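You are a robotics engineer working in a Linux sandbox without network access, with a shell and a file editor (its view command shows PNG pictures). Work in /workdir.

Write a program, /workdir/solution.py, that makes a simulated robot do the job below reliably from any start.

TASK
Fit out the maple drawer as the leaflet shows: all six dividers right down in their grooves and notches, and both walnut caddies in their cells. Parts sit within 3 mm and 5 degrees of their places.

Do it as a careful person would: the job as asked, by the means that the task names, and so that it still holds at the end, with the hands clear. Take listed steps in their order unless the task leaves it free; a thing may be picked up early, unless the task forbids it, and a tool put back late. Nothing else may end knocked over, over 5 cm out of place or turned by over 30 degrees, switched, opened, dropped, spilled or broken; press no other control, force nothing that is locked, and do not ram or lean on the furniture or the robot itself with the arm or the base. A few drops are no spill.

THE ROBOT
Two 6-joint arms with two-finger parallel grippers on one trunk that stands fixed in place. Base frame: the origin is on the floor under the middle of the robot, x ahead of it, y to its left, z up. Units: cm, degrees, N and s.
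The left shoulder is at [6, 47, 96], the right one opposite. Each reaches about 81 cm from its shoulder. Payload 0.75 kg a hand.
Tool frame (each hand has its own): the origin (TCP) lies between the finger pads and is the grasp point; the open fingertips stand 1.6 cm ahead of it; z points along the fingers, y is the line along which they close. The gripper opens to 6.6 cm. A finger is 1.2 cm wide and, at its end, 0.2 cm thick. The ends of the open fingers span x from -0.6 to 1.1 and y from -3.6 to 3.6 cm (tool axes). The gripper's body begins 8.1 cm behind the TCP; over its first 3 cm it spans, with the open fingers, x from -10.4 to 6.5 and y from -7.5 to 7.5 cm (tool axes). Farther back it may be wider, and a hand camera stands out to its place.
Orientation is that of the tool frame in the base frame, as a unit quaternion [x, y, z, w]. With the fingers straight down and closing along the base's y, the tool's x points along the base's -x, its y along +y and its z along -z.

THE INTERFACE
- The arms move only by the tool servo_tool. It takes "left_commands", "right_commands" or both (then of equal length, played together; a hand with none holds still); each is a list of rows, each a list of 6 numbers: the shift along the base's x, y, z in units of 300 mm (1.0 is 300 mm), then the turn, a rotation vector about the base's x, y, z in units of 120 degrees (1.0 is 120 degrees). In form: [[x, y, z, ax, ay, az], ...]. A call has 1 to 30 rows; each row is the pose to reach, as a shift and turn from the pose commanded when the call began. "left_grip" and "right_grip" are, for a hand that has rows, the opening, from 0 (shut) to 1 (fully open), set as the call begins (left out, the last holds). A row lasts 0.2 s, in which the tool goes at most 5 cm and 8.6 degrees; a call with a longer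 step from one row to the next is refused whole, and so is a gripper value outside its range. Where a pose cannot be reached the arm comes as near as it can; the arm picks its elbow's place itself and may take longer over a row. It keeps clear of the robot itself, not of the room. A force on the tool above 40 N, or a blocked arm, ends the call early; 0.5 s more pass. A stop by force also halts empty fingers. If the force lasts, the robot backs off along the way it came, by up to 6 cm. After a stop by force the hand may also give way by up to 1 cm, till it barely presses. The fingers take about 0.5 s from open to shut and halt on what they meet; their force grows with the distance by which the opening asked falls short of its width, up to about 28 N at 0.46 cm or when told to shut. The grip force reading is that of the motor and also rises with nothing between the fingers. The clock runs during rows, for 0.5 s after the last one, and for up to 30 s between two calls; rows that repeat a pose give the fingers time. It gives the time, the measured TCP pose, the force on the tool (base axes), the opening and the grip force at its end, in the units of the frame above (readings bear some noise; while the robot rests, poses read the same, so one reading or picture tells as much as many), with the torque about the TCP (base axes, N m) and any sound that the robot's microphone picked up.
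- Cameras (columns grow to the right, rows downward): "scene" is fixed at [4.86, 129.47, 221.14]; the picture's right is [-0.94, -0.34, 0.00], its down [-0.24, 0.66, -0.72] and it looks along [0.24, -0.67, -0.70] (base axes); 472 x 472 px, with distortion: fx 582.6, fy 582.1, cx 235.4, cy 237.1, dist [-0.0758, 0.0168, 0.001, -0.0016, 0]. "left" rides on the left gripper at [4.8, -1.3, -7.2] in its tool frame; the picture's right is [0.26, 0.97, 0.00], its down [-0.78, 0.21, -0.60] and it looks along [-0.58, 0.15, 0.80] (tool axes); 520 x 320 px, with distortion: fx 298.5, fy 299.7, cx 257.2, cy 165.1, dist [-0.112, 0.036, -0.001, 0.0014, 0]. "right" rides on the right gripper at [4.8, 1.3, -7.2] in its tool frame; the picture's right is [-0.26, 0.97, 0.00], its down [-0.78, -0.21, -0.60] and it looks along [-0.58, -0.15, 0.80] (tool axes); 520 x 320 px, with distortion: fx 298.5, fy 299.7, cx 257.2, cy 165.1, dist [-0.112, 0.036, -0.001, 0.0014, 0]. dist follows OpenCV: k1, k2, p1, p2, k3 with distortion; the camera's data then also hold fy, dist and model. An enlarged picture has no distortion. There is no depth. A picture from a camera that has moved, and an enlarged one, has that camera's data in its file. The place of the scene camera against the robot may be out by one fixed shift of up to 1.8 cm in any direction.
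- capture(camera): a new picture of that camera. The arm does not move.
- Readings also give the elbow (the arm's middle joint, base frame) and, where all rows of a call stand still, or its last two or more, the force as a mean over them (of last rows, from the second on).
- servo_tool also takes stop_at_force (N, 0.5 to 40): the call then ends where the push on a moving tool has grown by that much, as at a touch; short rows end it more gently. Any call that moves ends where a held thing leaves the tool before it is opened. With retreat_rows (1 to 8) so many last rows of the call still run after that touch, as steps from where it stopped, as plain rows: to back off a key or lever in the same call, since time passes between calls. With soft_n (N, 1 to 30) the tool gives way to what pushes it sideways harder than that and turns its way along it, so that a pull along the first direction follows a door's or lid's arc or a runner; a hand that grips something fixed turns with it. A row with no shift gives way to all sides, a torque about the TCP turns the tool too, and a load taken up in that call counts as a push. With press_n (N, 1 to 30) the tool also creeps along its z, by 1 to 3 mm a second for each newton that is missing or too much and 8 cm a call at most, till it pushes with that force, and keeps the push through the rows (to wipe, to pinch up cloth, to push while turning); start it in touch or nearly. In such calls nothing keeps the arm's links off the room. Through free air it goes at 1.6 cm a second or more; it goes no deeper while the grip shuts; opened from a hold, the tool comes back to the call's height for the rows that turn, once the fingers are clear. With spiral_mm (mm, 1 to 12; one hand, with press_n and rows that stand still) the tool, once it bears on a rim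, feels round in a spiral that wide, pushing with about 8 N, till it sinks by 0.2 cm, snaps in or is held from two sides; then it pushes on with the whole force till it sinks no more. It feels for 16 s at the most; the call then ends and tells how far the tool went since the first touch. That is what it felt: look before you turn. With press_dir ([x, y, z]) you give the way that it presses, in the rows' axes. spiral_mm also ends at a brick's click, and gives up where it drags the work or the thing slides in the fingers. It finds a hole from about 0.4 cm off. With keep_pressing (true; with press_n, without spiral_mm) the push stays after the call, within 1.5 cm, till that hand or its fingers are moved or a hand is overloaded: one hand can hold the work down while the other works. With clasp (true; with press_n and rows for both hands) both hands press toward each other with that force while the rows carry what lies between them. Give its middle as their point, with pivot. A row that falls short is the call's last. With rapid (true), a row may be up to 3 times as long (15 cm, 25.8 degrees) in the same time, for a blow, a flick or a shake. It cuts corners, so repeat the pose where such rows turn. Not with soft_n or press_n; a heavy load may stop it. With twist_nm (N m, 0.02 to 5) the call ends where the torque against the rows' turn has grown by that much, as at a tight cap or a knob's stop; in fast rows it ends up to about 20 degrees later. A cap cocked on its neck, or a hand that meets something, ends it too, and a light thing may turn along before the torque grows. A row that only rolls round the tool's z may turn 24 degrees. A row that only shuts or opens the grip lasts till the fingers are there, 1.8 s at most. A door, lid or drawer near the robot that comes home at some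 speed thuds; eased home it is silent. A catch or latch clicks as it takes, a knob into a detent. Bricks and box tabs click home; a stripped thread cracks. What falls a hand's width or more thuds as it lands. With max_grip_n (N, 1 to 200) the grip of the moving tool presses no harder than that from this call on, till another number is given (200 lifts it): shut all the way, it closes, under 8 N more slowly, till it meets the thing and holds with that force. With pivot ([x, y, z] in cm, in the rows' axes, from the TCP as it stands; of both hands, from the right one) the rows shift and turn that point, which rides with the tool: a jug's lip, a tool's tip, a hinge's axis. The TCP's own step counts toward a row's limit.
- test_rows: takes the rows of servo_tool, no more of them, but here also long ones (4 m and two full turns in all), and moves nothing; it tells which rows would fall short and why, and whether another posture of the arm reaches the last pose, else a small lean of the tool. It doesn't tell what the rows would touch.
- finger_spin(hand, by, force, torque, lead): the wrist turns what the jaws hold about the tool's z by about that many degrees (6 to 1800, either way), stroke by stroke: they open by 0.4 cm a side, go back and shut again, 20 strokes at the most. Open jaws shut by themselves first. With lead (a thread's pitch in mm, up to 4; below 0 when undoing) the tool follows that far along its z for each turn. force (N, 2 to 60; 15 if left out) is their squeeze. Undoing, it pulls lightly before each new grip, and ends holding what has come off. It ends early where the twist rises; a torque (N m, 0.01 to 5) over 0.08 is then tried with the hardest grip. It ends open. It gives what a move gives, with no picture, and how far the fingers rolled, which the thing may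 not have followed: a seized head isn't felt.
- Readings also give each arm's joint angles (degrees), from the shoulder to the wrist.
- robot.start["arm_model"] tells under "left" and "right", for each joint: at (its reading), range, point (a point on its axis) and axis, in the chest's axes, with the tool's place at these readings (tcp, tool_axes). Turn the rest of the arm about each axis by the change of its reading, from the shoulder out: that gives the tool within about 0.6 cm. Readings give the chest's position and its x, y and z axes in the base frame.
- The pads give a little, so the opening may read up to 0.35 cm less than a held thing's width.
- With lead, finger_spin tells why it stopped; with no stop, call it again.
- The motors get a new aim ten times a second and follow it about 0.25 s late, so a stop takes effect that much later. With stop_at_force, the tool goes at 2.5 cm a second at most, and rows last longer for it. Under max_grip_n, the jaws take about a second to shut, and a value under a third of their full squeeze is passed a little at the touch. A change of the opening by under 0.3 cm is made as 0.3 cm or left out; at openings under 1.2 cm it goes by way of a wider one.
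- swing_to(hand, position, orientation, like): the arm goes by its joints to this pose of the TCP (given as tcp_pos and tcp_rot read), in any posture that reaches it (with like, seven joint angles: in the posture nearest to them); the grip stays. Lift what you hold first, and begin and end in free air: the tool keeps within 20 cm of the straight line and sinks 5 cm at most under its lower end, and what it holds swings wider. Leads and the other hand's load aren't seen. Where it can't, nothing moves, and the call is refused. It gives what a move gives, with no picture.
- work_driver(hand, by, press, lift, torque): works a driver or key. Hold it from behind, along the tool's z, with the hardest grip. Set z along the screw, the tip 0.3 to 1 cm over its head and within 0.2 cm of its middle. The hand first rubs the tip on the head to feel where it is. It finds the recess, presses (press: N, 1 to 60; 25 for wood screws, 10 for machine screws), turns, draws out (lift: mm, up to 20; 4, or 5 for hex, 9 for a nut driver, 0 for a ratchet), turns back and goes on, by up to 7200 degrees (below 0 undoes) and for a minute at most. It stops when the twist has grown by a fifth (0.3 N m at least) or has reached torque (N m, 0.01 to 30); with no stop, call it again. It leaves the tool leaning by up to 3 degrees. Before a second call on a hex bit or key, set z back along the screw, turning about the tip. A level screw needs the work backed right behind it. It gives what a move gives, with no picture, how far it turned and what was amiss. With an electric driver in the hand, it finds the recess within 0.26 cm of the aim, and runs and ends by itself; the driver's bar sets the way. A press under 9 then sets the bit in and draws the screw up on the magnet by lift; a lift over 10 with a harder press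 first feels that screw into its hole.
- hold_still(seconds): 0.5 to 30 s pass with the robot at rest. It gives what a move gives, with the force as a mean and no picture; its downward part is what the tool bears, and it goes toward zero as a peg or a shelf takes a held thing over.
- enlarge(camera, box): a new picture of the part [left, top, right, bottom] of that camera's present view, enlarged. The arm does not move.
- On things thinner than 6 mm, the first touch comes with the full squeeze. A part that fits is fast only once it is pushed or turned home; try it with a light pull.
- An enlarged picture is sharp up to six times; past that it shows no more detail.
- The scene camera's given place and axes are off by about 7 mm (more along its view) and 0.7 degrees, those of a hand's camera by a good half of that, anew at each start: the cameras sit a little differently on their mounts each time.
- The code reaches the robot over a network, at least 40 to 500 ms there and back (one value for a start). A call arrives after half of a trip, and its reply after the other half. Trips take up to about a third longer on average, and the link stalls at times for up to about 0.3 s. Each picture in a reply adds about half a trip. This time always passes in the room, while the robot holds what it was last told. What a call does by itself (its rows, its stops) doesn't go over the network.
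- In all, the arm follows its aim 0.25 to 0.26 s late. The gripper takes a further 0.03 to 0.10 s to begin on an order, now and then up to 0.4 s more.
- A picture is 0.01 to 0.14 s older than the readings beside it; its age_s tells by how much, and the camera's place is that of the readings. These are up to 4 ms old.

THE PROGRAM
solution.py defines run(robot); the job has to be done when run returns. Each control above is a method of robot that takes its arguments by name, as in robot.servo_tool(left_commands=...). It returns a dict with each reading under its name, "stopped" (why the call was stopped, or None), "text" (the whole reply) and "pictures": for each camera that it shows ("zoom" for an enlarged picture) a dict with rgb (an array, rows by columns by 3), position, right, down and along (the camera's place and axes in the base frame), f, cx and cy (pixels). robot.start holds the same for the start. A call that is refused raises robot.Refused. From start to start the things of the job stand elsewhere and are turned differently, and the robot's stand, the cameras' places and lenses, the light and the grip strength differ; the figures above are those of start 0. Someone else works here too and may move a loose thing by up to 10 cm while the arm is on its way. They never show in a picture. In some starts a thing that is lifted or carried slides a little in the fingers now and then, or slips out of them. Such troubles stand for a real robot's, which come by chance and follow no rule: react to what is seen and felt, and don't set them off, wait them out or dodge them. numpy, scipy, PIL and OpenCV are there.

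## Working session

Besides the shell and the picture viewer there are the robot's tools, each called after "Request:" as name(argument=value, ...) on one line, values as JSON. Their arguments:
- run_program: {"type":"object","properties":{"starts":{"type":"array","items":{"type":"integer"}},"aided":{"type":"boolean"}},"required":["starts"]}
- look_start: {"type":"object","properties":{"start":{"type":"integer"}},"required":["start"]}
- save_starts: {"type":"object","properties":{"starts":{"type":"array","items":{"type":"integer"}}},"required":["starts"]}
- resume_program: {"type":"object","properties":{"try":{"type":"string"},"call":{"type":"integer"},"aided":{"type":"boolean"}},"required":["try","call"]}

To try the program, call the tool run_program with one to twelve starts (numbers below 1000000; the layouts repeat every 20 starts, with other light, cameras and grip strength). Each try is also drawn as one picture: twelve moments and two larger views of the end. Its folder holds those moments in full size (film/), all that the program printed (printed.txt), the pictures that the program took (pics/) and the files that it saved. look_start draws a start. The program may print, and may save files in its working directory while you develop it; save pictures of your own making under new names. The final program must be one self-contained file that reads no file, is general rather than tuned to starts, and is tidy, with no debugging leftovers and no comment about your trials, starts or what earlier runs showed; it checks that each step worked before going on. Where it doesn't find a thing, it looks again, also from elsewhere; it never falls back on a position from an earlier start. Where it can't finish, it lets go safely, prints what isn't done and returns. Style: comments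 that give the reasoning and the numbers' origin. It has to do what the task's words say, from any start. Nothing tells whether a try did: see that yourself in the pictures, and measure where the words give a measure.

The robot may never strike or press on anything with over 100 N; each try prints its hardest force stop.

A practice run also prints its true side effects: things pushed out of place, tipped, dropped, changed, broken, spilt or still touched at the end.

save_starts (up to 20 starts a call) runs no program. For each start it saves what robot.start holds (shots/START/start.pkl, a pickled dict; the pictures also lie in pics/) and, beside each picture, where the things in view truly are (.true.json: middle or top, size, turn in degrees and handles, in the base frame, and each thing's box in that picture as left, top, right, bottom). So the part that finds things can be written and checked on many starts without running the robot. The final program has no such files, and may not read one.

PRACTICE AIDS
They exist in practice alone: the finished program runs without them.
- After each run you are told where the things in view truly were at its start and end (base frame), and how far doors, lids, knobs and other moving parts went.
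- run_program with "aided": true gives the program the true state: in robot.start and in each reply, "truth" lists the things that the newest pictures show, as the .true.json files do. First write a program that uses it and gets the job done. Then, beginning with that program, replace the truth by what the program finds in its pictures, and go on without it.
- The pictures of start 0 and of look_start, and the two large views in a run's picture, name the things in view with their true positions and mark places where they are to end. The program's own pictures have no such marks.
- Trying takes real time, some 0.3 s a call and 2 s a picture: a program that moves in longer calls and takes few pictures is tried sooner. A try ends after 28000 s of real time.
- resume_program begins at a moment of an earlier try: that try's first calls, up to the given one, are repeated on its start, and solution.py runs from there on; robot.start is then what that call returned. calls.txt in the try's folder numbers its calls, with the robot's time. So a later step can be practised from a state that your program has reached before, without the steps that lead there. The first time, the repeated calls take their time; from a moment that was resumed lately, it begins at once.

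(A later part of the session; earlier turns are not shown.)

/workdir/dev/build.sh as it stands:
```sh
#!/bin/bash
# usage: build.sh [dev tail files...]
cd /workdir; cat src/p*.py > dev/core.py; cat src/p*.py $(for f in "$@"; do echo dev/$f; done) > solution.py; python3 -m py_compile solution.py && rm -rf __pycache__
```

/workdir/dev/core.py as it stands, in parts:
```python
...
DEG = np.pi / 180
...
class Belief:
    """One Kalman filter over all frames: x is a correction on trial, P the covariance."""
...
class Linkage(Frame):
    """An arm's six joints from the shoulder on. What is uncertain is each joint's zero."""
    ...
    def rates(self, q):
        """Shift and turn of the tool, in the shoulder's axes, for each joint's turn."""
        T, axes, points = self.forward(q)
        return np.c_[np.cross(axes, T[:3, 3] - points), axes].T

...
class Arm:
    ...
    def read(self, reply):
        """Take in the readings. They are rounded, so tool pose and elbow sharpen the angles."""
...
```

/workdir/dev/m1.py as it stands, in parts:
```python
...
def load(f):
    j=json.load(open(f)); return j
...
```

View /workdir/start0/pics/000_scene.png

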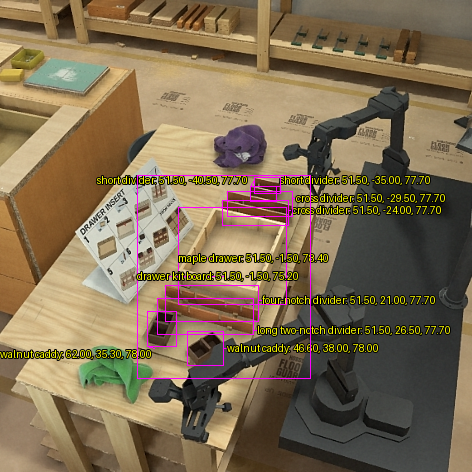

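```bash
cd /workdir; ls runs/007_start3 | head -60; cat runs/007_start3/printed.txt | cut -c1-220 | head -120; cat dev/e5.py; cat shots/0/pics/000_scene.true.json | head -c 3000
```

```text
calls.txt
extra.pkl
film
film.png
log.pkl
pics
printed.txt
solution.py
v001.jpg
v002.jpg
v003.jpg
v004.jpg
v005.jpg
v006.jpg
v007.jpg
v008.jpg
v009.jpg
v010.jpg
v011.jpg
v012.jpg
v013.jpg
v014.jpg
v015.jpg
v016.jpg
v017.jpg
v018.jpg
v019.jpg
v020.jpg
v021.jpg
v022.jpg
v023.jpg
v024.jpg
v025.jpg
v026.jpg
v027.jpg
v028.jpg
v029.jpg
  look 1 call 6 scene f808 blur 23 dra:0.85/45 two:0.86/62 fou:0.84/52 cro:0.73/20 cro:0.79/36 sho:0.79/15 sho:0.81/26 0.4s
kit True [41.57  0.43 75.21  0.   -0.    0.01]
  look 2 call 8 left f273 blur 52 dra:0.84/32 two:0.71/51 fou:0.70/44 cro:0.67/31 cro:0.65/24 sho:0.74/18 sho:0.73/30 0.4s
  look 3 call 11 left f273 blur 10 dra:0.82/30 two:0.73/24 fou:0.75/39 cro:0.84/56 cro:0.84/54 sho:0.79/31 sho:0.68/32 0.4s
  look 4 call 15 left f273 blur 5 dra:0.82/50 two!:0.29/3 fou:0.73/40 0.1s
  look 5 call 18 left f273 blur 2 dra:0.86/69 cro!:0.77/7 cro:0.83/28 sho!:0.83/7 sho:0.84/28 0.1s
  look 6 call 21 left f273 blur 2 dra:0.85/27 fou!:0.30/9 0.1s
  look 7 call 24 left f273 blur 1 dra:0.85/27 fou:0.83/27 cro:0.64/61 cro:0.70/35 sho:0.87/8 0.1s
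  look 8 call 27 left f273 blur 1 dra:0.86/59 two!:0.68/7 fou:0.71/111 cro!:0.76/5 cro:0.68/15 sho!:0.84/4 sho:0.84/9 0.1s
left zeros [-0.04  0.18  0.37 -3.13  0.61  0.52] tool [0.09 0.4  0.04] doubt [0.09 0.08 0.1  0.32 0.31 0.31]
  look 9 call 30 right f273 blur 44 dra:0.87/20 two:0.80/27 fou:0.72/35 cro:0.80/38 cro:0.86/43 sho:0.86/20 sho:0.83/22 0.4s
  look 10 call 33 right f273 blur 10 dra:0.87/21 two:0.81/47 fou:0.81/45 cro:0.83/26 cro:0.81/26 sho:0.79/14 sho:0.86/15 0.4s
  look 11 call 35 right f273 blur 9 dra:0.83/61 two:0.82/66 fou:0.77/9 0.4s
  look 12 call 37 right f273 blur 1 dra:0.85/49 two:0.79/46 fou:0.80/29 0.1s
  look 13 call 40 right f273 blur 1 dra:0.86/36 two!:0.80/5 fou!:0.77/5 cro:0.81/79 0.1s
  look 14 call 43 right f273 blur 1 dra:0.79/63 two:0.79/61 fou:0.84/55 0.1s
  look 15 call 46 right f273 blur 1 dra:0.85/36 two:0.81/27 fou:0.73/15 cro:0.80/50 cro:0.82/27 sho!:0.86/3 0.1s
right zeros [ 0.3  -0.   -0.11  1.59 -2.96 -1.16] tool [ 0.08 -0.32 -0.24] doubt [0.08 0.08 0.1  0.31 0.31 0.31]
caddy {'name': 'walnut caddy', 'centre': [30.7, 36.8, 78.0], 'size': [9.3, 5.6, 5.6], 'yaw': -89.0, 'tilt': 0, 'foot_top_z': [75.2, 80.8]}
  look 16 call 63 left f273 blur 1 dra!:0.79/6 two:0.86/37 fou:0.86/38 0.1s
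  look 17 call 66 left f273 blur 1 two:0.87/25 0.0s
  look 18 call 70 left f273 blur 1 two:0.72/27 fou:0.83/30 0.1s
caddy {'name': 'walnut caddy', 'centre': [51.2, 39.7, 78.0], 'size': [9.3, 5.6, 5.6], 'yaw': 47.0, 'tilt': 0, 'foot_top_z': [75.2, 80.8]}
  look 19 call 74 left f273 blur 1 two:0.69/88 0.1s
  look 20 call 78 left f273 blur 1 two:0.87/11 0.0s
  look 21 call 82 left f273 blur 1 two:0.81/42 fou:0.79/42 0.1s
  look 22 call 85 left f273 blur 1 dra:0.86/28 two!:0.85/7 fou:0.83/49 0.1s
l 0 [ 1  1  1  1 -1  1] [-0.06  0.26  0.25  0.32 -0.33 -0.11] [-0.75  0.12 -3.66 -0.04  0.35  0.04]
l 1 [ 1 -1 -1 -1  1  1] [-0.03  0.23 -0.66 -0.11  0.48  0.19] [ 1.26 -0.55  1.23  0.1  -0.05  0.19]
l 2 [ 1 -1  1  1 -1 -1] [ 0.01  0.2  -0.7  -0.09  0.24 -0.14] [ 1.53 -1.73  1.7  -0.15 -0.23 -0.18]
l 3 [ 0 -1  1  1 -1  1] [ 0.1  -0.17  0.45 -0.1  -0.25 -0.05] [-1.14  0.6  -0.71  0.09 -0.06 -0.18]
l 4 [-1  1 -1  1  1  1] [-0.12  0.08  0.21  0.32 -0.23 -0.12] [-0.19  0.37 -1.79 -0.13  0.27  0.09]
l D [ 1  1  1 -1 -1  1] [-0.09  0.01  0.01 -0.18  0.16  0.09] [ 0.77  1.36 -0.11  0.24 -0.03  0.12]
  look 23 call 93 left f273 blur 1 dra:0.86/62 two:0.78/63 fou:0.74/64 0.1s
l 0 [-1  1  1 -1 -1  1] [-0.02  0.04  0.17  0.07  0.15 -0.1 ] [-0.97  0.88 -1.3   0.2   0.31 -0.08]
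l 1 [ 0 -1 -1 -1 -1  1] [-0.02 -0.37  0.1   0.11  0.15 -0.  ] [-0.41  0.18  3.15 -0.16 -0.    0.02]
l 2 [ 0  1 -1 -1 -1  0] [-0.02 -0.37  0.57 -0.1  -0.59 -0.01] [ 0.59  0.2   0.75 -0.21 -0.34 -0.01]
l 3 [ 0  1 -1  1  1  0] [-0.02 -0.34  0.52 -0.1  -0.58 -0.01] [ 0.72  0.15  0.76 -0.21 -0.36 -0.01]
l 4 [ 0  1 -1  1  1  0] [-0.05  0.37 -0.37 -0.    0.52  0.09] [-0.29  1.04 -1.71  0.36  0.38  0.13]
l D [ 1  1  1  0 -1 -1] [ 0.24  0.38 -0.18  0.07  0.36  0.07] [-2.65 -1.   -2.89  0.34  0.46 -0.15]
  look 24 call 101 left f273 blur 1 dra:0.84/59 two:0.57/11 0.1s
l 0 [ 1  1  1 -1 -1  1] [-0.21  0.01  0.2   0.2  -0.23 -0.48] [ 0.72  1.12 -1.35  0.12  0.21 -0.24]
l 1 [ 1  0 -1 -1  1  1] [ 0.1   0.12 -0.41 -0.2   0.28  0.52] [ 0.3  -1.22  1.22 -0.15 -0.23  0.41]
l 2 [-1 -1  1  1 -1 -1] [ 0.08  0.13  0.12  0.   -0.09  0.01] [-0.98  0.12 -1.84  0.16  0.09 -0.1 ]
l 3 [-1 -1 -1  0  1  0] [ 0.07 -0.08 -0.49 -0.08  0.36 -0.19] [ 0.42 -1.57  3.35 -0.09 -0.22 -0.12]
l 4 [-1  1  1  1 -1  1] [0.03 0.15 0.13 0.02 0.37 0.04] [-0.98  1.95 -2.1   0.57  0.19  0.17]
l D [-1  1  1 -1 -1  1] [-0.15 -0.07 -0.27 -0.09  0.05  0.23] [ 2.   -0.54  2.23 -0.34 -0.2   0.34]
  look 25 call 109 left f273 blur 1 dra:0.82/26 two:0.86/22 fou:0.81/34 0.1s
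l 0 [-1  1  1 -1 -1  1] [-0.04  0.02  0.    0.25 -0.27 -0.4 ] [ 0.12 -0.83 -0.23 -0.2   0.05 -0.32]
l 1 [ 1  0  0 -1  1  1] [-0.06  0.04  0.32 -0.17 -0.18  0.11] [-0.07  1.47 -1.8   0.18  0.02  0.04]
l 2 [ 1 -1 -1  1  1 -1] [-0.02 -0.04 -0.05  0.16  0.19 -0.16] [-0.37  0.22  0.48  0.05  0.14 -0.02]
l 3 [ 0  1  1 -1 -1  1] [-0.02 -0.02  0.28  0.03 -0.32 -0.1 ] [-0.33  0.35 -1.18 -0.03  0.02 -0.16]
l 4 [ 0  0 -1 -1  1  1] [-0.02 -0.01  0.29  0.03 -0.32 -0.1 ] [-0.4   0.35 -1.25 -0.03  0.03 -0.16]
l D [ 1  1  1 -1 -1  1] [ 0.08 -0.03  0.06 -0.23  0.08  0.3 ] [-0.28  0.29  0.06  0.12 -0.1   0.13]
lags [[ 0.05 -0.08 -0.06  0.21  0.22  0.13]
 [ 0.09 -0.13 -0.16 -0.28 -0.03  0.06]]
  look 26 call 118 right f273 blur 1 dra:0.86/34 cro:0.76/45 cro:0.78/9 sho!:0.86/6 0.1s
r 0 [ 1  1  1 -1 -1  1] [-0.06 -0.06  0.13 -0.16 -0.15  0.1 ] [ 0.79 -0.71 -0.11 -0.03 -0.17 -0.11]
r 1 [ 1  1 -1  1  1 -1] [-0.05  0.13 -0.09  0.04  0.17  0.01] [ 0.03 -0.47 -0.74 -0.14  0.15 -0.07]
r 2 [ 1 -1  1 -1 -1  0] [ 0.08  0.11 -0.1  -0.17  0.07 -0.28] [-0.04  0.13 -0.57 -0.17 -0.08  0.4 ]
r 3 [-1 -1  1  1 -1  1] [-0.06 -0.17  0.12  0.29 -0.   -0.12] [-0.5  -0.04  0.91  0.21  0.17 -0.04]
r 4 [ 1  1 -1 -1  0  1] [ 0.04 -0.04  0.03  0.01 -0.05  0.08] [-0.27  0.3   0.19  0.05 -0.04 -0.04]
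r D [-1  1  1  0 -1 -1] [ 0.02  0.03 -0.19 -0.15  0.23 -0.28] [ 0.38 -0.08  0.73 -0.13 -0.07  0.35]
  look 27 call 126 right f273 blur 1 dra:0.84/83 two:0.74/39 fou!:0.63/6 0.1s
r 0 [-1  1  1  1 -1 -1] [ 0.09 -0.2   0.56 -0.29 -0.65  0.33] [ 0.25  0.01 -0.92 -0.   -0.41 -0.19]
r 1 [-1  1 -1  1  1 -1] [ 0.05 -0.02  0.53  0.01 -0.27 -0.35] [-1.3  -0.51 -2.56 -0.15  0.18  0.4 ]
r 2 [-1  0 -1  0  1  1] [-0.05  0.02  0.31  0.11 -0.13 -0.08] [-0.6  -0.69 -1.81 -0.05  0.22  0.02]
r 3 [ 1  0 -1 -1  1  1] [-0.07  0.01 -0.03 -0.03 -0.07 -0.04] [ 0.82 -0.4   0.03  0.05 -0.08 -0.03]
r 4 [1 0 1 1 1 1] [ 0.02 -0.04  0.88  0.23 -0.04  0.05] [-3.32 -1.71 -4.19 -0.37  0.74 -0.06]
r D [ 0  1  1 -1 -1 -1] [ 0.03 -0.04 -0.54 -0.07 -0.05  0.02] [ 1.89  1.79  3.17  0.38 -0.5   0.02]
  look 28 call 134 right f273 blur 1 dra:0.86/59 cro!:0.84/1 cro:0.87/8 sho!:0.86/2 0.1s
r 0 [ 1  1  1 -1 -1  1] [ 0.09 -0.04 -0.18  0.19  0.36  0.03] [-0.92  0.22  0.97 -0.04  0.12 -0.17]
r 1 [-1  1  1 -1 -1 -1] [-0.07  0.04  0.06  0.11 -0.11  0.04] [ 0.15 -0.27 -0.74  0.08  0.11 -0.11]
r 2 [ 1 -1 -1 -1  1 -1] [-0.06 -0.1  -0.63  0.01  0.49 -0.42] [ 1.66  1.28  4.08  0.05 -0.21  0.11]
r 3 [ 1  1  1  0 -1  1] [ 0.04  0.06 -0.13 -0.19  0.28  0.16] [ 0.26 -0.31  0.24 -0.19 -0.13 -0.12]
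r 4 [-1 -1  1  1 -1 -1] [ 0.06  0.07 -0.12 -0.1   0.17  0.16] [-0.08  0.16  0.11 -0.07 -0.07 -0.1 ]
r D [-1  1  1 -1 -1  1] [-0.24  0.01 -0.02  0.01 -0.26 -0.39] [ 1.95 -0.16  0.08  0.08 -0.04  0.22]
  look 29 call 142 right f273 blur 1 dra:0.82/32 cro:0.82/36 cro:0.86/26 0.1s
r 0 [-1  1  1 -1 -1  1] [-0.01  0.26 -0.45  0.11  0.5  -0.03] [ 0.32  0.15 -0.32 -0.21  0.21 -0.17]
r 1 [ 0 -1  1 -1 -1  1] [-0.04  0.06 -0.02  0.02 -0.12  0.06] [ 0.42  0.16 -0.43  0.09 -0.02 -0.06]
r 2 [ 1 -1  0  0  1 -1] [-0.05 -0.02  0.1  -0.07  0.29 -0.05] [-0.34 -1.73 -0.52 -0.36  0.15 -0.05]
r 3 [ 1  0 -1  1 -1  1] [ 0.14 -0.07 -0.36  0.02 -0.09  0.37] [ 0.58  2.81  2.64  0.52 -0.31 -0.18]
r 4 [-1  1  1  0  1 -1] [ 0.12 -0.01  0.14  0.34 -0.02 -0.43] [-2.01  0.82 -1.   -0.04  0.3   0.4 ]
r D [-1  1  1 -1 -1  1] [-0.15 -0.09  0.24  0.28 -0.15 -0.33] [-0.16 -1.07 -0.58  0.07  0.2   0.07]
lags [[ 0.1  -0.02  0.02 -0.22 -0.02  0.52]
 [-0.01 -0.01 -0.02 -0.05 -0.29  0.1 ]]
def run(robot):
    rec=Recorder(robot)
    try: main(rec)
    finally: rec.save()
def main(robot):
    w=Survey(robot); out=[]
    L,R=w.arms; w.go(L,w.home(L)); a=R
    q=a.angles_for(pose(rot(Y,-15*DEG)@DOWN,(38,-5,97))); a.travel([q]); c=a.aim.copy()
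    def do(tag,aims): a.send(aims); out.append((tag,a.aim.copy(),a.q.copy()))
    amp=np.array([.6,1,1,.6,.6,.8])*DEG*1.5
    for t in np.r_[0:1:.05,1:-1:-.05,-1:0:.05]: do('ramp',[c+amp*t])
    rng=np.random.default_rng(1); h=np.array([.22,.7,.5,.2,.22,.35])*DEG
    for name,env in (('d1',np.linspace(2.2,0,16)),('d2',np.linspace(1.6,.4,18)),('d3',np.repeat(np.linspace(2,.3,9),2))):
        for k in range(7):
            t=c+rng.uniform(-1,1,6)*DEG*.7
            sg=(-1)**(np.arange(len(env))//(2 if name=='d3' else 1))
            do(name,[t+h*e*s for e,s in zip(env,sg)]+[t,t])
    for name,n in (('s3',3),('s8',8),('s18',18)):
        for k in range(8):
            a0=a.aim.copy(); t=c+(-1)**k*(h+rng.uniform(.3,1.2,6)*DEG)
            do(name,list(np.linspace(a0,t,n+1)[1:])+[t])
    pickle.dump(out,open('out.pkl','wb'))
{"time_s": 0.0, "things": [{"name": "four-notch divider", "centre": [51.5, 21.0, 77.7], "size": [31.3, 0.6, 5.0], "yaw": 0.0, "tilt": 0, "foot_top_z": [75.2, 80.2], "box": [165, 285, 258, 321]}, {"name": "long two-notch divider", "centre": [51.5, 26.5, 77.7], "size": [31.3, 0.6, 5.0], "yaw": 0.0, "tilt": 0, "foot_top_z": [75.2, 80.2], "box": [157, 298, 253, 334]}, {"name": "cross divider", "centre": [51.5, -24.0, 77.7], "size": [25.3, 0.6, 5.0], "yaw": 0.0, "tilt": 0, "foot_top_z": [75.2, 80.2], "box": [222, 200, 288, 225]}, {"name": "short divider", "centre": [51.5, -35.0, 77.7], "size": [10.1, 0.6, 5.0], "yaw": 0.0, "tilt": 0, "foot_top_z": [75.2, 80.2], "box": [250, 186, 276, 201]}, {"name": "walnut caddy", "centre": [46.6, 38.0, 78.0], "size": [9.3, 5.6, 5.6], "yaw": 57.0, "tilt": 0, "foot_top_z": [75.2, 80.8], "box": [187, 331, 223, 365]}, {"name": "cross divider", "centre": [51.5, -29.5, 77.7], "size": [25.3, 0.6, 5.0], "yaw": 0.0, "tilt": 0, "foot_top_z":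 [75.2, 80.2], "box": [227, 191, 292, 216]}, {"name": "short divider", "centre": [51.5, -40.5, 77.7], "size": [10.1, 0.6, 5.0], "yaw": 0.0, "tilt": 0, "foot_top_z": [75.2, 80.2], "box": [254, 177, 280, 193]}, {"name": "walnut caddy", "centre": [62.0, 35.3, 78.0], "size": [9.3, 5.6, 5.6], "yaw": -86.0, "tilt": 0, "foot_top_z": [75.2, 80.8], "box": [147, 311, 176, 346]}, {"name": "maple drawer", "centre": [51.5, -1.5, 78.4], "size": [33.0, 27.0, 6.4], "yaw": -90.0, "tilt": 0, "foot_top_z": [75.2, 81.6], "box": [178, 207, 286, 304]}, {"name": "drawer kit board", "centre": [51.5, -1.5, 75.2], "size": [88.0, 32.0, 2.4], "yaw": -90.0, "tilt": 0, "foot_top_z": [74.0, 76.4], "box": [137, 175, 310, 378]}]}
```

```bash
cd /workdir; ls pics | head -80; for r in 003_start0 004_start3 005_start3; do echo $r; ls runs/$r/pics | grep png | tr '\n' ' '; echo; done; cat dev/mont.py dev/crop.py; cat runs/007_start3/calls.txt | head -20
```

```text
a.png
b.png
c.png
m.png
m0.png
m12.png
m18.png
m2.png
m6.png
z.png
003_start0
000_left.png 000_right.png 000_scene.png 001_zoom.png 002_zoom.png 003_zoom.png 004_zoom.png 005_zoom.png 006_zoom.png 007_zoom.png 008_zoom.png 
004_start3
000_left.png 000_right.png 000_scene.png 005_left.png 006_zoom.png 008_left.png 009_zoom.png 011_left.png 013_zoom.png 015_left.png 016_zoom.png 019_left.png 020_zoom.png 023_left.png 024_zoom.png 026_left.png 027_zoom.png 030_left.png 031_zoom.png 033_left.png 034_zoom.png 037_left.png 038_zoom.png 040_left.png 041_zoom.png 045_right.png 046_zoom.png 048_right.png 050_zoom.png 052_right.png 053_zoom.png 056_right.png 057_zoom.png 059_right.png 060_zoom.png 063_right.png 064_zoom.png 066_right.png 067_zoom.png 070_right.png 071_zoom.png 
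005_start3
000_left.png 000_right.png 000_scene.png 007_zoom.png 008_zoom.png 013_zoom.png 014_zoom.png 019_zoom.png 020_zoom.png 025_zoom.png 026_zoom.png 031_zoom.png 032_zoom.png 037_zoom.png 038_zoom.png 043_zoom.png 044_zoom.png 242_zoom.png 243_zoom.png 247_zoom.png 248_zoom.png 252_zoom.png 254_zoom.png 
import sys,numpy as np
from PIL import Image, ImageDraw
def montage(ims,cols,out,labels=None):
    ims=[Image.fromarray(i) if isinstance(i,np.ndarray) else i for i in ims]
    w=max(i.width for i in ims); h=max(i.height for i in ims)
    W=Image.new('RGB',(w*cols,h*((len(ims)+cols-1)//cols)))
    d=ImageDraw.Draw(W)
    for k,i in enumerate(ims):
        W.paste(i,((k%cols)*w,(k//cols)*h))
        d.text(((k%cols)*w+3,(k//cols)*h+3),str(labels[k] if labels else k),fill=(255,255,0))
    W.save(out)
if __name__=='__main__':
    montage([Image.open(f) for f in sys.argv[3:]],int(sys.argv[1]),sys.argv[2],[f.split('/')[-1] for f in sys.argv[3:]])
import sys,numpy as np,cv2
from PIL import Image
def crop(im,box,sc,grid=20):
    l,t,r,b=box
    c=cv2.resize(im[t:b,l:r],None,fx=sc,fy=sc,interpolation=cv2.INTER_CUBIC).copy()
    for x in range((l//grid+1)*grid,r,grid):
        X=int((x-l+.5)*sc); cv2.line(c,(X,0),(X,8),(0,0,255)); cv2.putText(c,str(x),(X-10,20),0,.35,(0,0,255))
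    for y in range((t//grid+1)*grid,b,grid):
        Y=int((y-t+.5)*sc); cv2.line(c,(0,Y),(8,Y),(0,0,255)); cv2.putText(c,str(y),(10,Y+3),0,.35,(0,0,255))
    return c
if __name__=='__main__':
    im=np.array(Image.open(sys.argv[1]).convert('RGB'))
    box=list(map(int,sys.argv[3:7])) if len(sys.argv)>3 else [0,0,im.shape[1],im.shape[0]]
    Image.fromarray(crop(im,box,float(sys.argv[2]))).save('/workdir/pics/c.png')
1 0.8 s swing_to
2 1.6 s swing_to
3 5.1 s servo_tool
4 8.1 s servo_tool
5 8.3 s enlarge
6 8.9 s enlarge
7 12.9 s servo_tool
8 13.1 s enlarge
9 18.3 s servo_tool
10 21.2 s servo_tool
11 21.3 s enlarge
12 26.6 s servo_tool
13 31.2 s servo_tool
14 33.2 s servo_tool
15 33.4 s enlarge
16 38.5 s servo_tool
17 41.5 s servo_tool
18 41.7 s enlarge
19 46.7 s servo_tool
20 48.7 s servo_tool
```

```bash
cd /workdir; python3 dev/mont.py 3 pics/m.png runs/005_start3/pics/{008,014,020,026,032,038}_zoom.png; python3 -c "
from PIL import Image; print(Image.open('pics/m.png').size)"
```

```text
(1560, 642)
```

View /workdir/pics/m.png

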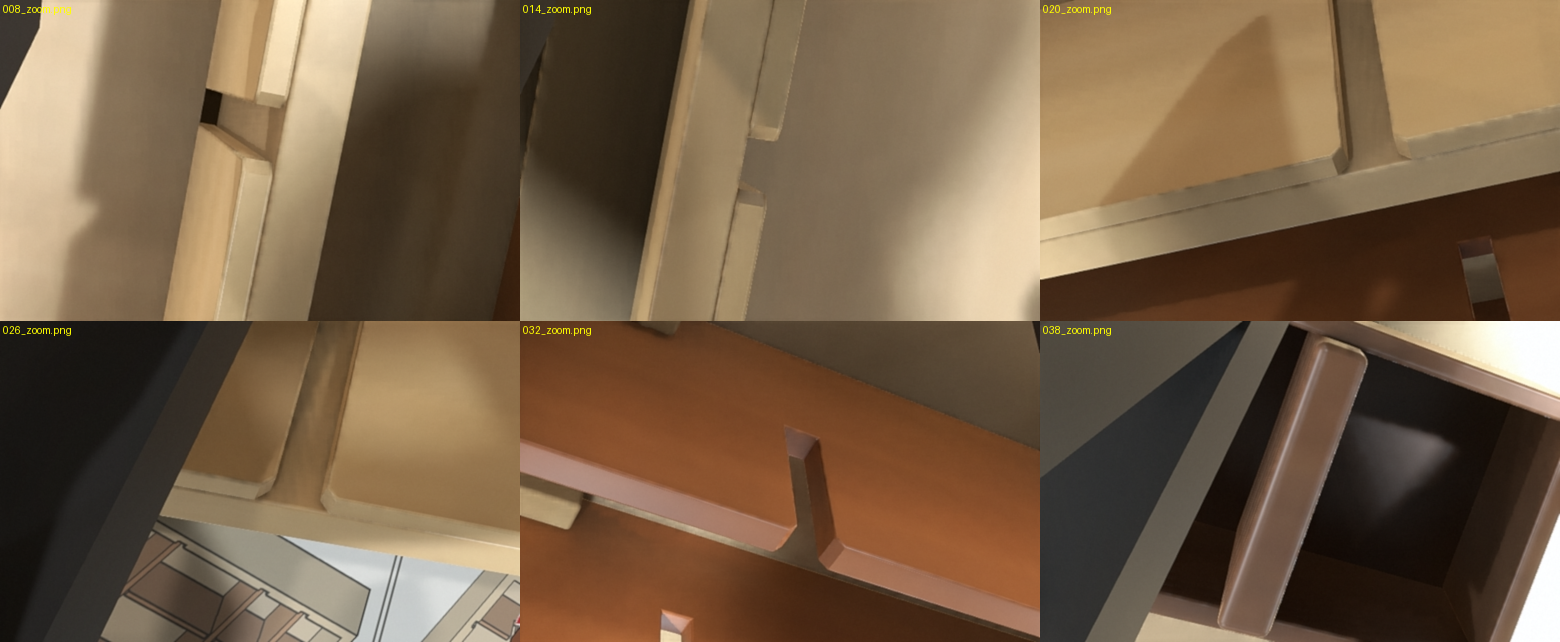

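```bash
cd /workdir; python3 dev/mont.py 3 pics/m.png runs/004_start3/pics/{006,009,013,016,046,050,053,057,060}_zoom.png; python3 -c "
from PIL import Image; print(Image.open('pics/m.png').size)"
```

```text
(1560, 963)
```

View /workdir/pics/m.png

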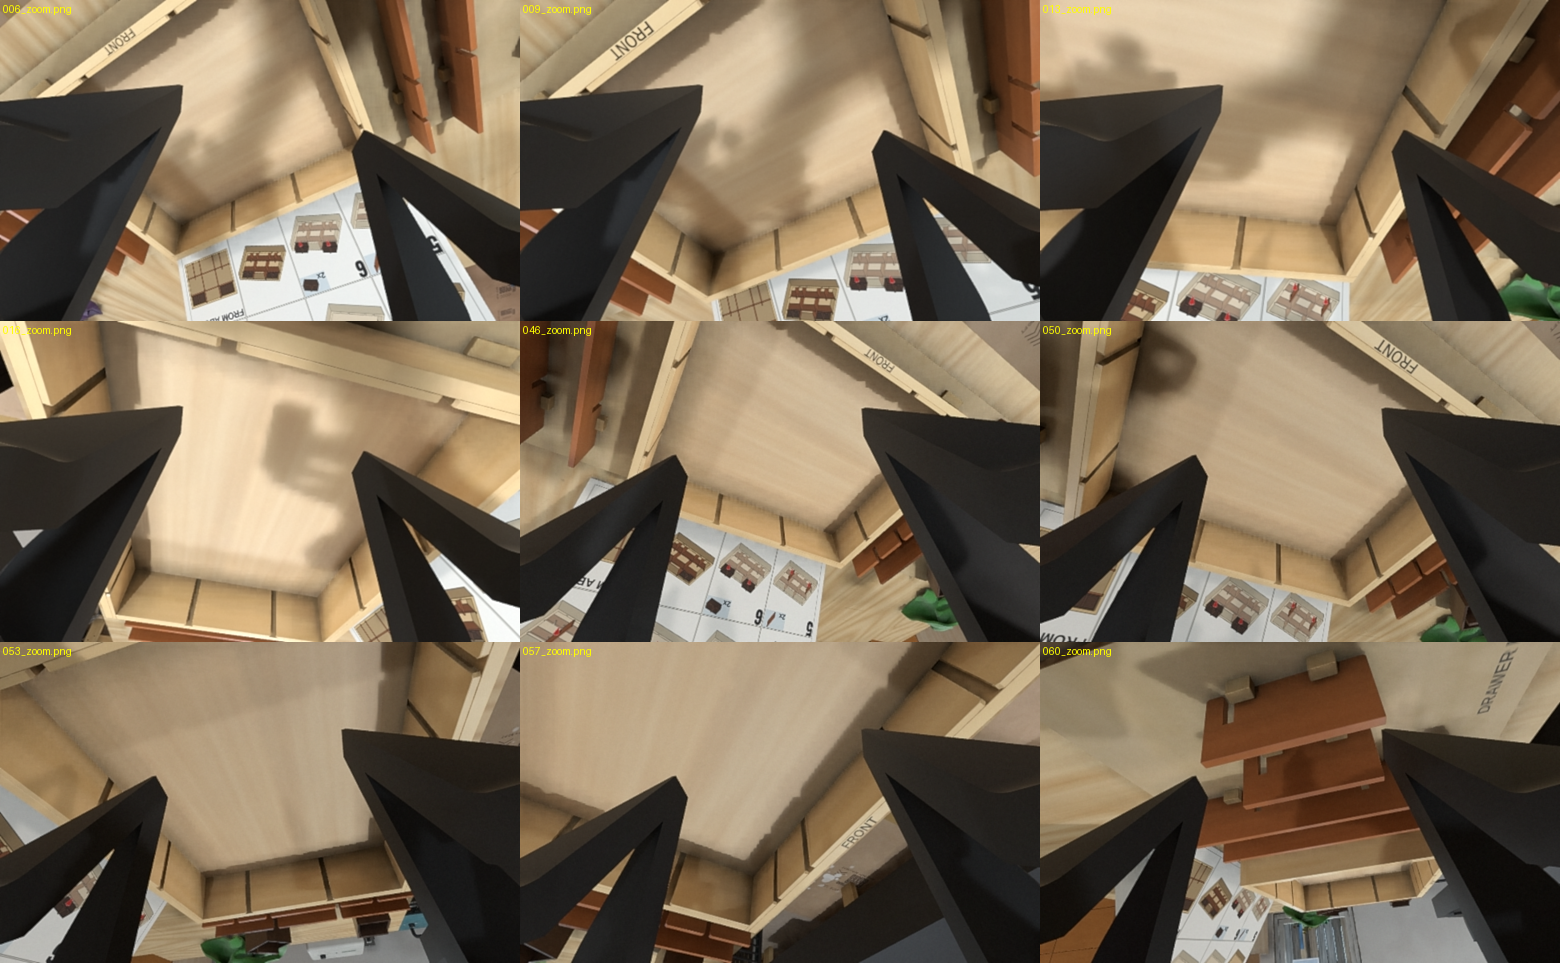

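```bash
cd /workdir/dev; cat t9.py | head -40; cat > t13.py <<'E'
import pickle,numpy as np
exec(open('core.py').read())
np.set_printoptions(precision=2,suppress=True,linewidth=200)
for s in (3,7,14):
    out=pickle.load(open(f'../runs/008_start{s}/out.pkl','rb')); st=pickle.load(open(f'../runs/008_start{s}/log.pkl','rb'))['start']
    L=Linkage(Belief(),None,st['arm_model']['right'])
    J=L.rates(out[0][2])
    if s==3: print(J[:3]*DEG*10)
    for tag in ('d1','d2','d3','s3','s8','s18'):
        e=np.array([a-q for t,a,q in out if t==tag])
        if tag[0]=='s':
            m=(e[::2].mean(0),e[1::2].mean(0)); r=np.r_[e[::2]-m[0],e[1::2]-m[1]]*1.15; info=(m[0]-m[1])/2/DEG, (m[0]+m[1])/2/DEG
        else: r=e-e.mean(0); info=(e.mean(0)/DEG,)
        print(s,tag,'sd',r.std(0)/DEG,'task',(r@J.T).std(0)*[10,10,10,57,57,57],*info)
E
./build.sh >/dev/null; python3 t13.py
```

```text
from full import *
import json
from mont import montage
class Fake:
    def __init__(s,d): s.start=d; s.calls=[]
    def swing_to(s,**k): return s.start
def undist(pic):
    K=np.array([[pic['f'],0,pic['cx']],[0,pic['fy'],pic['cy']],[0,0,1]]); K2=K.copy(); K2[1,1]=K[0,0]
    return dict(pic,rgb=cv2.undistort(pic['rgb'],K,np.array(pic['dist']),None,K2))
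if __name__=='__main__':
  DEV['save']=False; ims=[]
  for s in range(20):
    d=pickle.load(open(f'../shots/{s}/start.pkl','rb')); w=Survey(Fake(d))
    tr=[t for t in json.load(open(f'../shots/{s}/pics/000_scene.true.json'))['things'] if t['name']=='maple drawer'][0]['centre']
    v=w.view(None,undist(d['pictures']['scene'])); t=time.time()
    w.seek(v,w.board,w.dividers,12000); w.belief.accept(0*w.belief.P)
    print(s,unstep(w.board.pose())*[1,1,1,57,57,57]-[tr[0],tr[1],75.2,0,0,0],round(time.time()-t,1))
    w.board.reset(None,w.board.local,spread((1.5,1.5,.3),(.1,.1,1.5))); w.examine(v)
    for a in w.arms:
        v=w.view(a,undist(d['pictures'][a.name])); g=w.examine(v); w.find_fingers(a,[v]); print('     tool',a.tool.local[:3,3])
        if s<6: ims.append(overlay(w,w.view(a,undist(d['pictures'][a.name])),1))
  montage(ims,3,'../pics/m.png')
[[-7.32  0.13 -2.06 -2.83 -1.71  0.  ]
 [ 5.58  0.2  -3.23  1.72 -3.   -0.  ]
 [ 0.   -9.17 -5.71 -0.76 -0.46  0.  ]]
3 d1 sd [0.1  0.21 0.19 0.07 0.11 0.16] task [1.03 0.32 1.3  0.15 0.08 0.1 ] [-0.01 -1.21 -0.57 -0.11 -0.1   0.06]
3 d2 sd [0.06 0.13 0.27 0.08 0.26 0.11] task [0.73 0.69 2.09 0.13 0.16 0.12] [ 0.01 -1.18 -0.71 -0.07 -0.11 -0.06]
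3 d3 sd [0.1  0.28 0.38 0.12 0.19 0.16] task [0.94 1.24 2.31 0.32 0.15 0.08] [-0.02 -1.2  -0.49 -0.08 -0.16 -0.03]
3 s3 sd [0.1  0.2  0.24 0.1  0.23 0.18] task [0.85 0.81 1.67 0.26 0.19 0.1 ] [0.17 0.72 0.35 0.08 0.16 0.2 ] [ 0.06 -0.95 -0.86 -0.14  0.06  0.19]
3 s8 sd [0.1  0.26 0.45 0.15 0.34 0.12] task [0.97 1.03 0.44 0.17 0.2  0.12] [0.17 0.87 0.15 0.18 0.27 0.15] [ 0.01 -1.26 -0.45 -0.15 -0.3   0.01]
3 s18 sd [0.12 0.2  0.19 0.18 0.2  0.22] task [0.78 0.51 1.16 0.2  0.21 0.18] [0.27 0.87 0.13 0.1  0.28 0.24] [ 0.   -1.13 -0.7  -0.1  -0.08  0.06]
7 d1 sd [0.11 0.2  0.24 0.11 0.34 0.11] task [1.   0.93 2.17 0.14 0.11 0.14] [-0.06 -1.19 -0.68 -0.18 -0.08  0.09]
7 d2 sd [0.12 0.19 0.22 0.13 0.06 0.11] task [1.09 0.88 1.99 0.16 0.23 0.15] [-0.06 -1.11 -0.62 -0.12  0.03 -0.01]
7 d3 sd [0.16 0.23 0.41 0.09 0.2  0.1 ] task [0.84 1.6  1.84 0.18 0.13 0.13] [ 0.08 -1.43 -0.65 -0.15 -0.12  0.1 ]
7 s3 sd [0.13 0.31 0.11 0.17 0.21 0.07] task [1.15 0.98 2.79 0.29 0.22 0.14] [0.25 0.65 0.48 0.1  0.07 0.17] [ 0.05 -1.16 -0.54 -0.12 -0.17  0.1 ]
7 s8 sd [0.06 0.12 0.24 0.16 0.21 0.16] task [0.72 0.55 1.28 0.18 0.23 0.1 ] [ 0.3   0.7   0.37  0.12 -0.    0.2 ] [-0.02 -1.18 -0.71 -0.13 -0.13  0.1 ]
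7 s18 sd [0.09 0.12 0.25 0.16 0.15 0.19] task [0.8  0.54 0.69 0.11 0.17 0.13] [0.33 0.91 0.26 0.07 0.14 0.16] [-0.05 -1.08 -0.69 -0.05 -0.03  0.06]
14 d1 sd [0.15 0.15 0.08 0.06 0.14 0.06] task [1.21 0.73 1.14 0.14 0.09 0.15] [-0.02 -1.22 -0.53 -0.16 -0.06  0.07]
14 d2 sd [0.12 0.22 0.1  0.11 0.12 0.06] task [1.04 0.71 2.22 0.25 0.21 0.11] [ 0.04 -1.22 -0.54 -0.11 -0.15  0.02]
14 d3 sd [0.06 0.11 0.14 0.07 0.11 0.11] task [0.42 0.7  0.82 0.17 0.1  0.05] [-0.01 -1.23 -0.53 -0.13 -0.12  0.04]
14 s3 sd [0.09 0.08 0.1  0.23 0.07 0.2 ] task [0.26 0.55 0.5  0.12 0.19 0.15] [0.29 0.73 0.37 0.13 0.08 0.29] [ 0.04 -1.2  -0.56 -0.16 -0.1   0.15]
14 s8 sd [0.07 0.14 0.19 0.09 0.11 0.2 ] task [0.59 0.39 0.64 0.11 0.06 0.12] [0.34 0.74 0.39 0.14 0.06 0.41] [-0.02 -1.17 -0.54 -0.08 -0.14 -0.03]
14 s18 sd [0.06 0.07 0.12 0.14 0.14 0.07] task [0.35 0.31 0.78 0.11 0.14 0.08] [0.34 0.77 0.26 0.1  0.09 0.12] [ 0.01 -1.15 -0.59 -0.08 -0.06  0.1 ]
```

```bash
cd /workdir/dev; cat > t14.py <<'E'
import pickle,numpy as np
np.set_printoptions(precision=2,suppress=True,linewidth=200,formatter={'float':lambda x:f'{x:5.2f}' if abs(x)>.025 else '    .'})
o=[pickle.load(open(f'../runs/008_start{s}/out.pkl','rb')) for s in (3,7,14)]
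for i in range(1,62):
    print(i,*[((x[i][2]-x[i-1][2])*57.3) for x in o])
E
python3 t14.py
```

```text
1 [    .     .     .     . -0.38     .] [    .     .  0.09 -0.09 -0.13     .] [ 0.06     .  0.30     . -0.29  0.21]
2 [    .     .     .  0.10  0.08     .] [    .  0.34  0.05     .  0.09  0.08] [ 0.04 -0.30  0.65 -0.08 -0.39  0.08]
3 [ 0.03  0.20     .     .  0.04     .] [    .     .     .     .     .  0.10] [    .     .     .     .     .     .]
4 [    .  0.10  0.04 -0.03  0.27     .] [    .     .     .  0.25     . -0.08] [ 0.20     .     .     .  0.61  0.14]
5 [    .     .     .  0.04     .  0.03] [-0.04  0.31     .     .  0.20     .] [    .     .  0.05     . -0.12  0.08]
6 [ 0.03     .  0.37     . -0.25     .] [    .     .     .     . -0.19     .] [ 0.08     .     .     . -0.11  0.10]
7 [    .     . -0.03  0.29  0.36     .] [    .  0.10     .     .  0.19     .] [    .     .  0.14  0.29  0.11     .]
8 [    .     .     .     .  0.07     .] [    .     .  0.25     .     .  0.19] [    . -0.09  0.20     . -0.14     .]
9 [    .     .  0.16     . -0.31     .] [    .     .  0.14  0.13  0.15  0.20] [ 0.04     .  0.04     .  0.03  0.19]
10 [ 0.11  0.18  0.19     .  0.22  0.11] [    .  0.19     . -0.05  0.27  0.08] [ 0.17     .     . -0.13  0.42  0.11]
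11 [ 0.08     .  0.04     .     .  0.17] [    .  0.08     .     .     .     .] [ 0.09     .  0.07 -0.05 -0.12  0.21]
12 [ 0.07  0.21 -0.07  0.18  0.30  0.03] [    .     .  0.28 -0.06 -0.31  0.20] [    .     .     .  0.28  0.18 -0.12]
13 [    .     .  0.05     . -0.17     .] [    .     .  0.19  0.19     .  0.10] [    .     .  0.23     . -0.27     .]
14 [    .     .  0.42     . -0.31     .] [    .     .  0.13     . -0.18     .] [    .     .  0.07  0.14  0.17     .]
15 [ 0.10     .  0.59  0.06 -0.21  0.20] [ 0.04  0.35  0.23     .  0.55     .] [ 0.03     .  0.11  0.04 -0.08     .]
16 [ 0.05  0.03     .  0.08  0.24     .] [ 0.04     .     .     . -0.33     .] [ 0.11 -0.03  0.21 -0.12 -0.10  0.29]
17 [    .     . -0.03  0.06     .     .] [ 0.03     .  0.07  0.13  0.19  0.11] [    .  0.22 -0.04  0.12  0.64     .]
18 [ 0.24  0.40 -0.09 -0.09  0.77     .] [    .     .     .     .     .  0.03] [    .     .     .     .     .     .]
19 [ 0.06  0.11 -0.03 -0.03     .  0.20] [ 0.10     .  0.40     . -0.30  0.16] [ 0.03     .  0.07     . -0.25     .]
20 [    .     .     .  0.03 -0.19  0.08] [    .     .     .  0.22  0.29  0.12] [ 0.03  0.16  0.14  0.12  0.41  0.10]
21 [    .     . -0.07  0.08  0.09     .] [    .  0.04     .     .  0.21     .] [    .     .     .     . -0.28     .]
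22 [    .     . -0.13     .  0.29     .] [    .     .     .  0.05  0.19 -0.19] [ 0.03  0.03 -0.03     .  0.20     .]
23 [    .     .     . -0.16 -0.60 -0.03] [    .     . -0.04 -0.06     .     .] [    .     . -0.28     .  0.21     .]
24 [    .     .     .     .     .     .] [ 0.03  0.13 -0.38     .  0.23 -0.08] [    .     . -0.05  0.07 -0.44     .]
25 [    .  0.06 -0.06     .  0.43     .] [    .  0.03 -0.15 -0.32 -0.57 -0.11] [    .     .     .     . -0.09 -0.10]
26 [    .     . -0.20  0.20     .     .] [    .     .     .     .  0.20     .] [    .     .     .     .  0.20     .]
27 [    .     . -0.40 -0.12  0.12     .] [    .     . -0.14  0.03 -0.25 -0.07] [    .     . -0.09 -0.39 -0.17 -0.08]
28 [    .     . -0.10 -0.08     .     .] [    .     .     .     . -0.10     .] [    .     .     .     .     .     .]
29 [    .     . -0.14 -0.12     .     .] [    .     .     .     .  0.12     .] [    .     . -0.07     .  0.11     .]
30 [    .     . -0.07     .     . -0.08] [    .     . -0.09     .     .     .] [    .     . -0.40  0.09 -0.31 -0.39]
31 [    .     . -0.03 -0.31 -0.60     .] [-0.04     . -0.37     .  0.22 -0.10] [    .     .     .     .  0.07     .]
32 [-0.06  0.03 -0.04  0.03  0.13     .] [    .     . -0.03 -0.21 -0.10     .] [    .     .     . -0.38     .     .]
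33 [-0.07     . -0.16     .  0.30 -0.03] [-0.11     .     .     . -0.16 -0.20] [    .     .     .     . -0.40     .]
34 [-0.15     .     .  0.06 -0.68     .] [    .     .     .     . -0.25 -0.10] [    .     .     .     .  0.10  0.03]
35 [    .     .     .     .  0.19     .] [    . -0.03     .     .  0.21     .] [    .     . -0.08  0.07  0.20 -0.12]
36 [    . -0.03     . -0.20 -0.12 -0.22] [-0.04     .     .     . -0.37     .] [-0.03 -0.06  0.04 -0.27     . -0.10]
37 [-0.03     .     .     .     . -0.26] [    .     . -0.12     .  0.27 -0.08] [-0.15     .     .  0.18 -0.31 -0.11]
38 [-0.11 -0.04  0.03  0.11     . -0.03] [    .     . -0.08 -0.10     .     .] [    . -0.04     .     .     . -0.08]
39 [-0.10 -0.29 -0.03     . -0.19 -0.18] [-0.10     . -0.05     .     . -0.20] [-0.05 -0.16 -0.07 -0.15 -0.19     .]
40 [    . -0.11     .     . -0.09     .] [    . -0.03 -0.03 -0.22 -0.68     .] [    .     . -0.03 -0.03     .     .]
41 [-0.07     . -0.03 -0.21  0.10 -0.09] [    .     .     . -0.07  0.08     .] [-0.03     . -0.36     .  0.31 -0.10]
42 [    .     . -0.06     .  0.03     .] [    . -0.03 -0.03     .  0.42 -0.12] [    . -0.14     . -0.14 -0.38     .]
43 [-0.05 -0.15     .     . -0.43 -0.03] [-0.15 -0.41     .  0.06 -0.52 -0.08] [-0.06     . -0.04 -0.03  0.09 -0.06]
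44 [-0.16     . -0.08     .  0.10 -0.09] [-0.09     .     .  0.04  0.19 -0.18] [-0.09 -0.09 -0.18 -0.05 -0.21     .]
45 [    .     . -0.19     .  0.29 -0.08] [-0.08     . -0.30     .  0.11 -0.21] [    .     .     .     .     .     .]
46 [    .     . -0.12 -0.32 -0.08     .] [    .     . -0.10 -0.24 -0.48 -0.04] [-0.06     . -0.09     .  0.20 -0.10]
47 [-0.04 -0.22 -0.03     . -0.20     .] [    . -0.03     . -0.05     .  0.04] [    . -0.06 -0.03 -0.18 -0.09 -0.07]
48 [-0.14 -0.07     .     . -0.03 -0.11] [    .     .     .     .  0.23     .] [    .     . -0.31     .  0.09 -0.04]
49 [-0.13     . -0.09  0.03 -0.28 -0.10] [-0.10     . -0.60     .  0.48 -0.23] [-0.12 -0.07     . -0.03 -0.10 -0.08]
50 [    . -0.07     .     .     .     .] [    . -0.05 -0.04 -0.19 -0.52     .] [-0.06     . -0.20  0.05     . -0.05]
51 [-0.13     . -0.51     .  0.41 -0.21] [    . -0.03     .     .     .     .] [    . -0.27  0.03 -0.10 -0.21 -0.05]
52 [    .     . -0.05 -0.33     .     .] [-0.05     . -0.04     .  0.39 -0.10] [-0.03     . -0.18     .  0.20     .]
53 [    .     . -0.06 -0.07     .     .] [-0.16 -0.13 -0.03  0.08 -0.38 -0.16] [-0.05 -0.21     . -0.05 -0.41 -0.11]
54 [-0.03 -0.03 -0.56     .  0.11 -0.10] [-0.03     . -0.07 -0.22     .  0.08] [-0.09     .     . -0.05     .     .]
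55 [-0.03 -0.05 -0.12  0.05 -0.30     .] [    .     . -0.11 -0.08 -0.03     .] [-0.05 -0.15 -0.22     . -0.22 -0.20]
56 [    .     .     .     .     .     .] [-0.03 -0.03 -0.09 -0.16     .     .] [    . -0.05     . -0.06     .     .]
57 [-0.03     .     .     .     .     .] [-0.14 -0.24     .  0.09 -0.41 -0.08] [-0.04 -0.03 -0.03     .  0.20     .]
58 [    . -0.27     . -0.40 -0.11     .] [    .     .     .     .     . -0.11] [-0.03 -0.18     .     . -0.32     .]
59 [    .     .     . -0.04     .     .] [-0.06     . -0.50  0.08  0.40 -0.19] [-0.09 -0.04 -0.04     .     . -0.10]
60 [-0.06 -0.43  0.13     . -0.71 -0.31] [    .     . -0.03 -0.22 -0.32     .] [-0.04 -0.06 -0.12 -0.05 -0.08 -0.09]
61 [-0.04 -0.13  0.33     . -0.22     .] [-0.04 -0.07  0.03  0.04 -0.20     .] [    . -0.06     .     . -0.07 -0.03]
```

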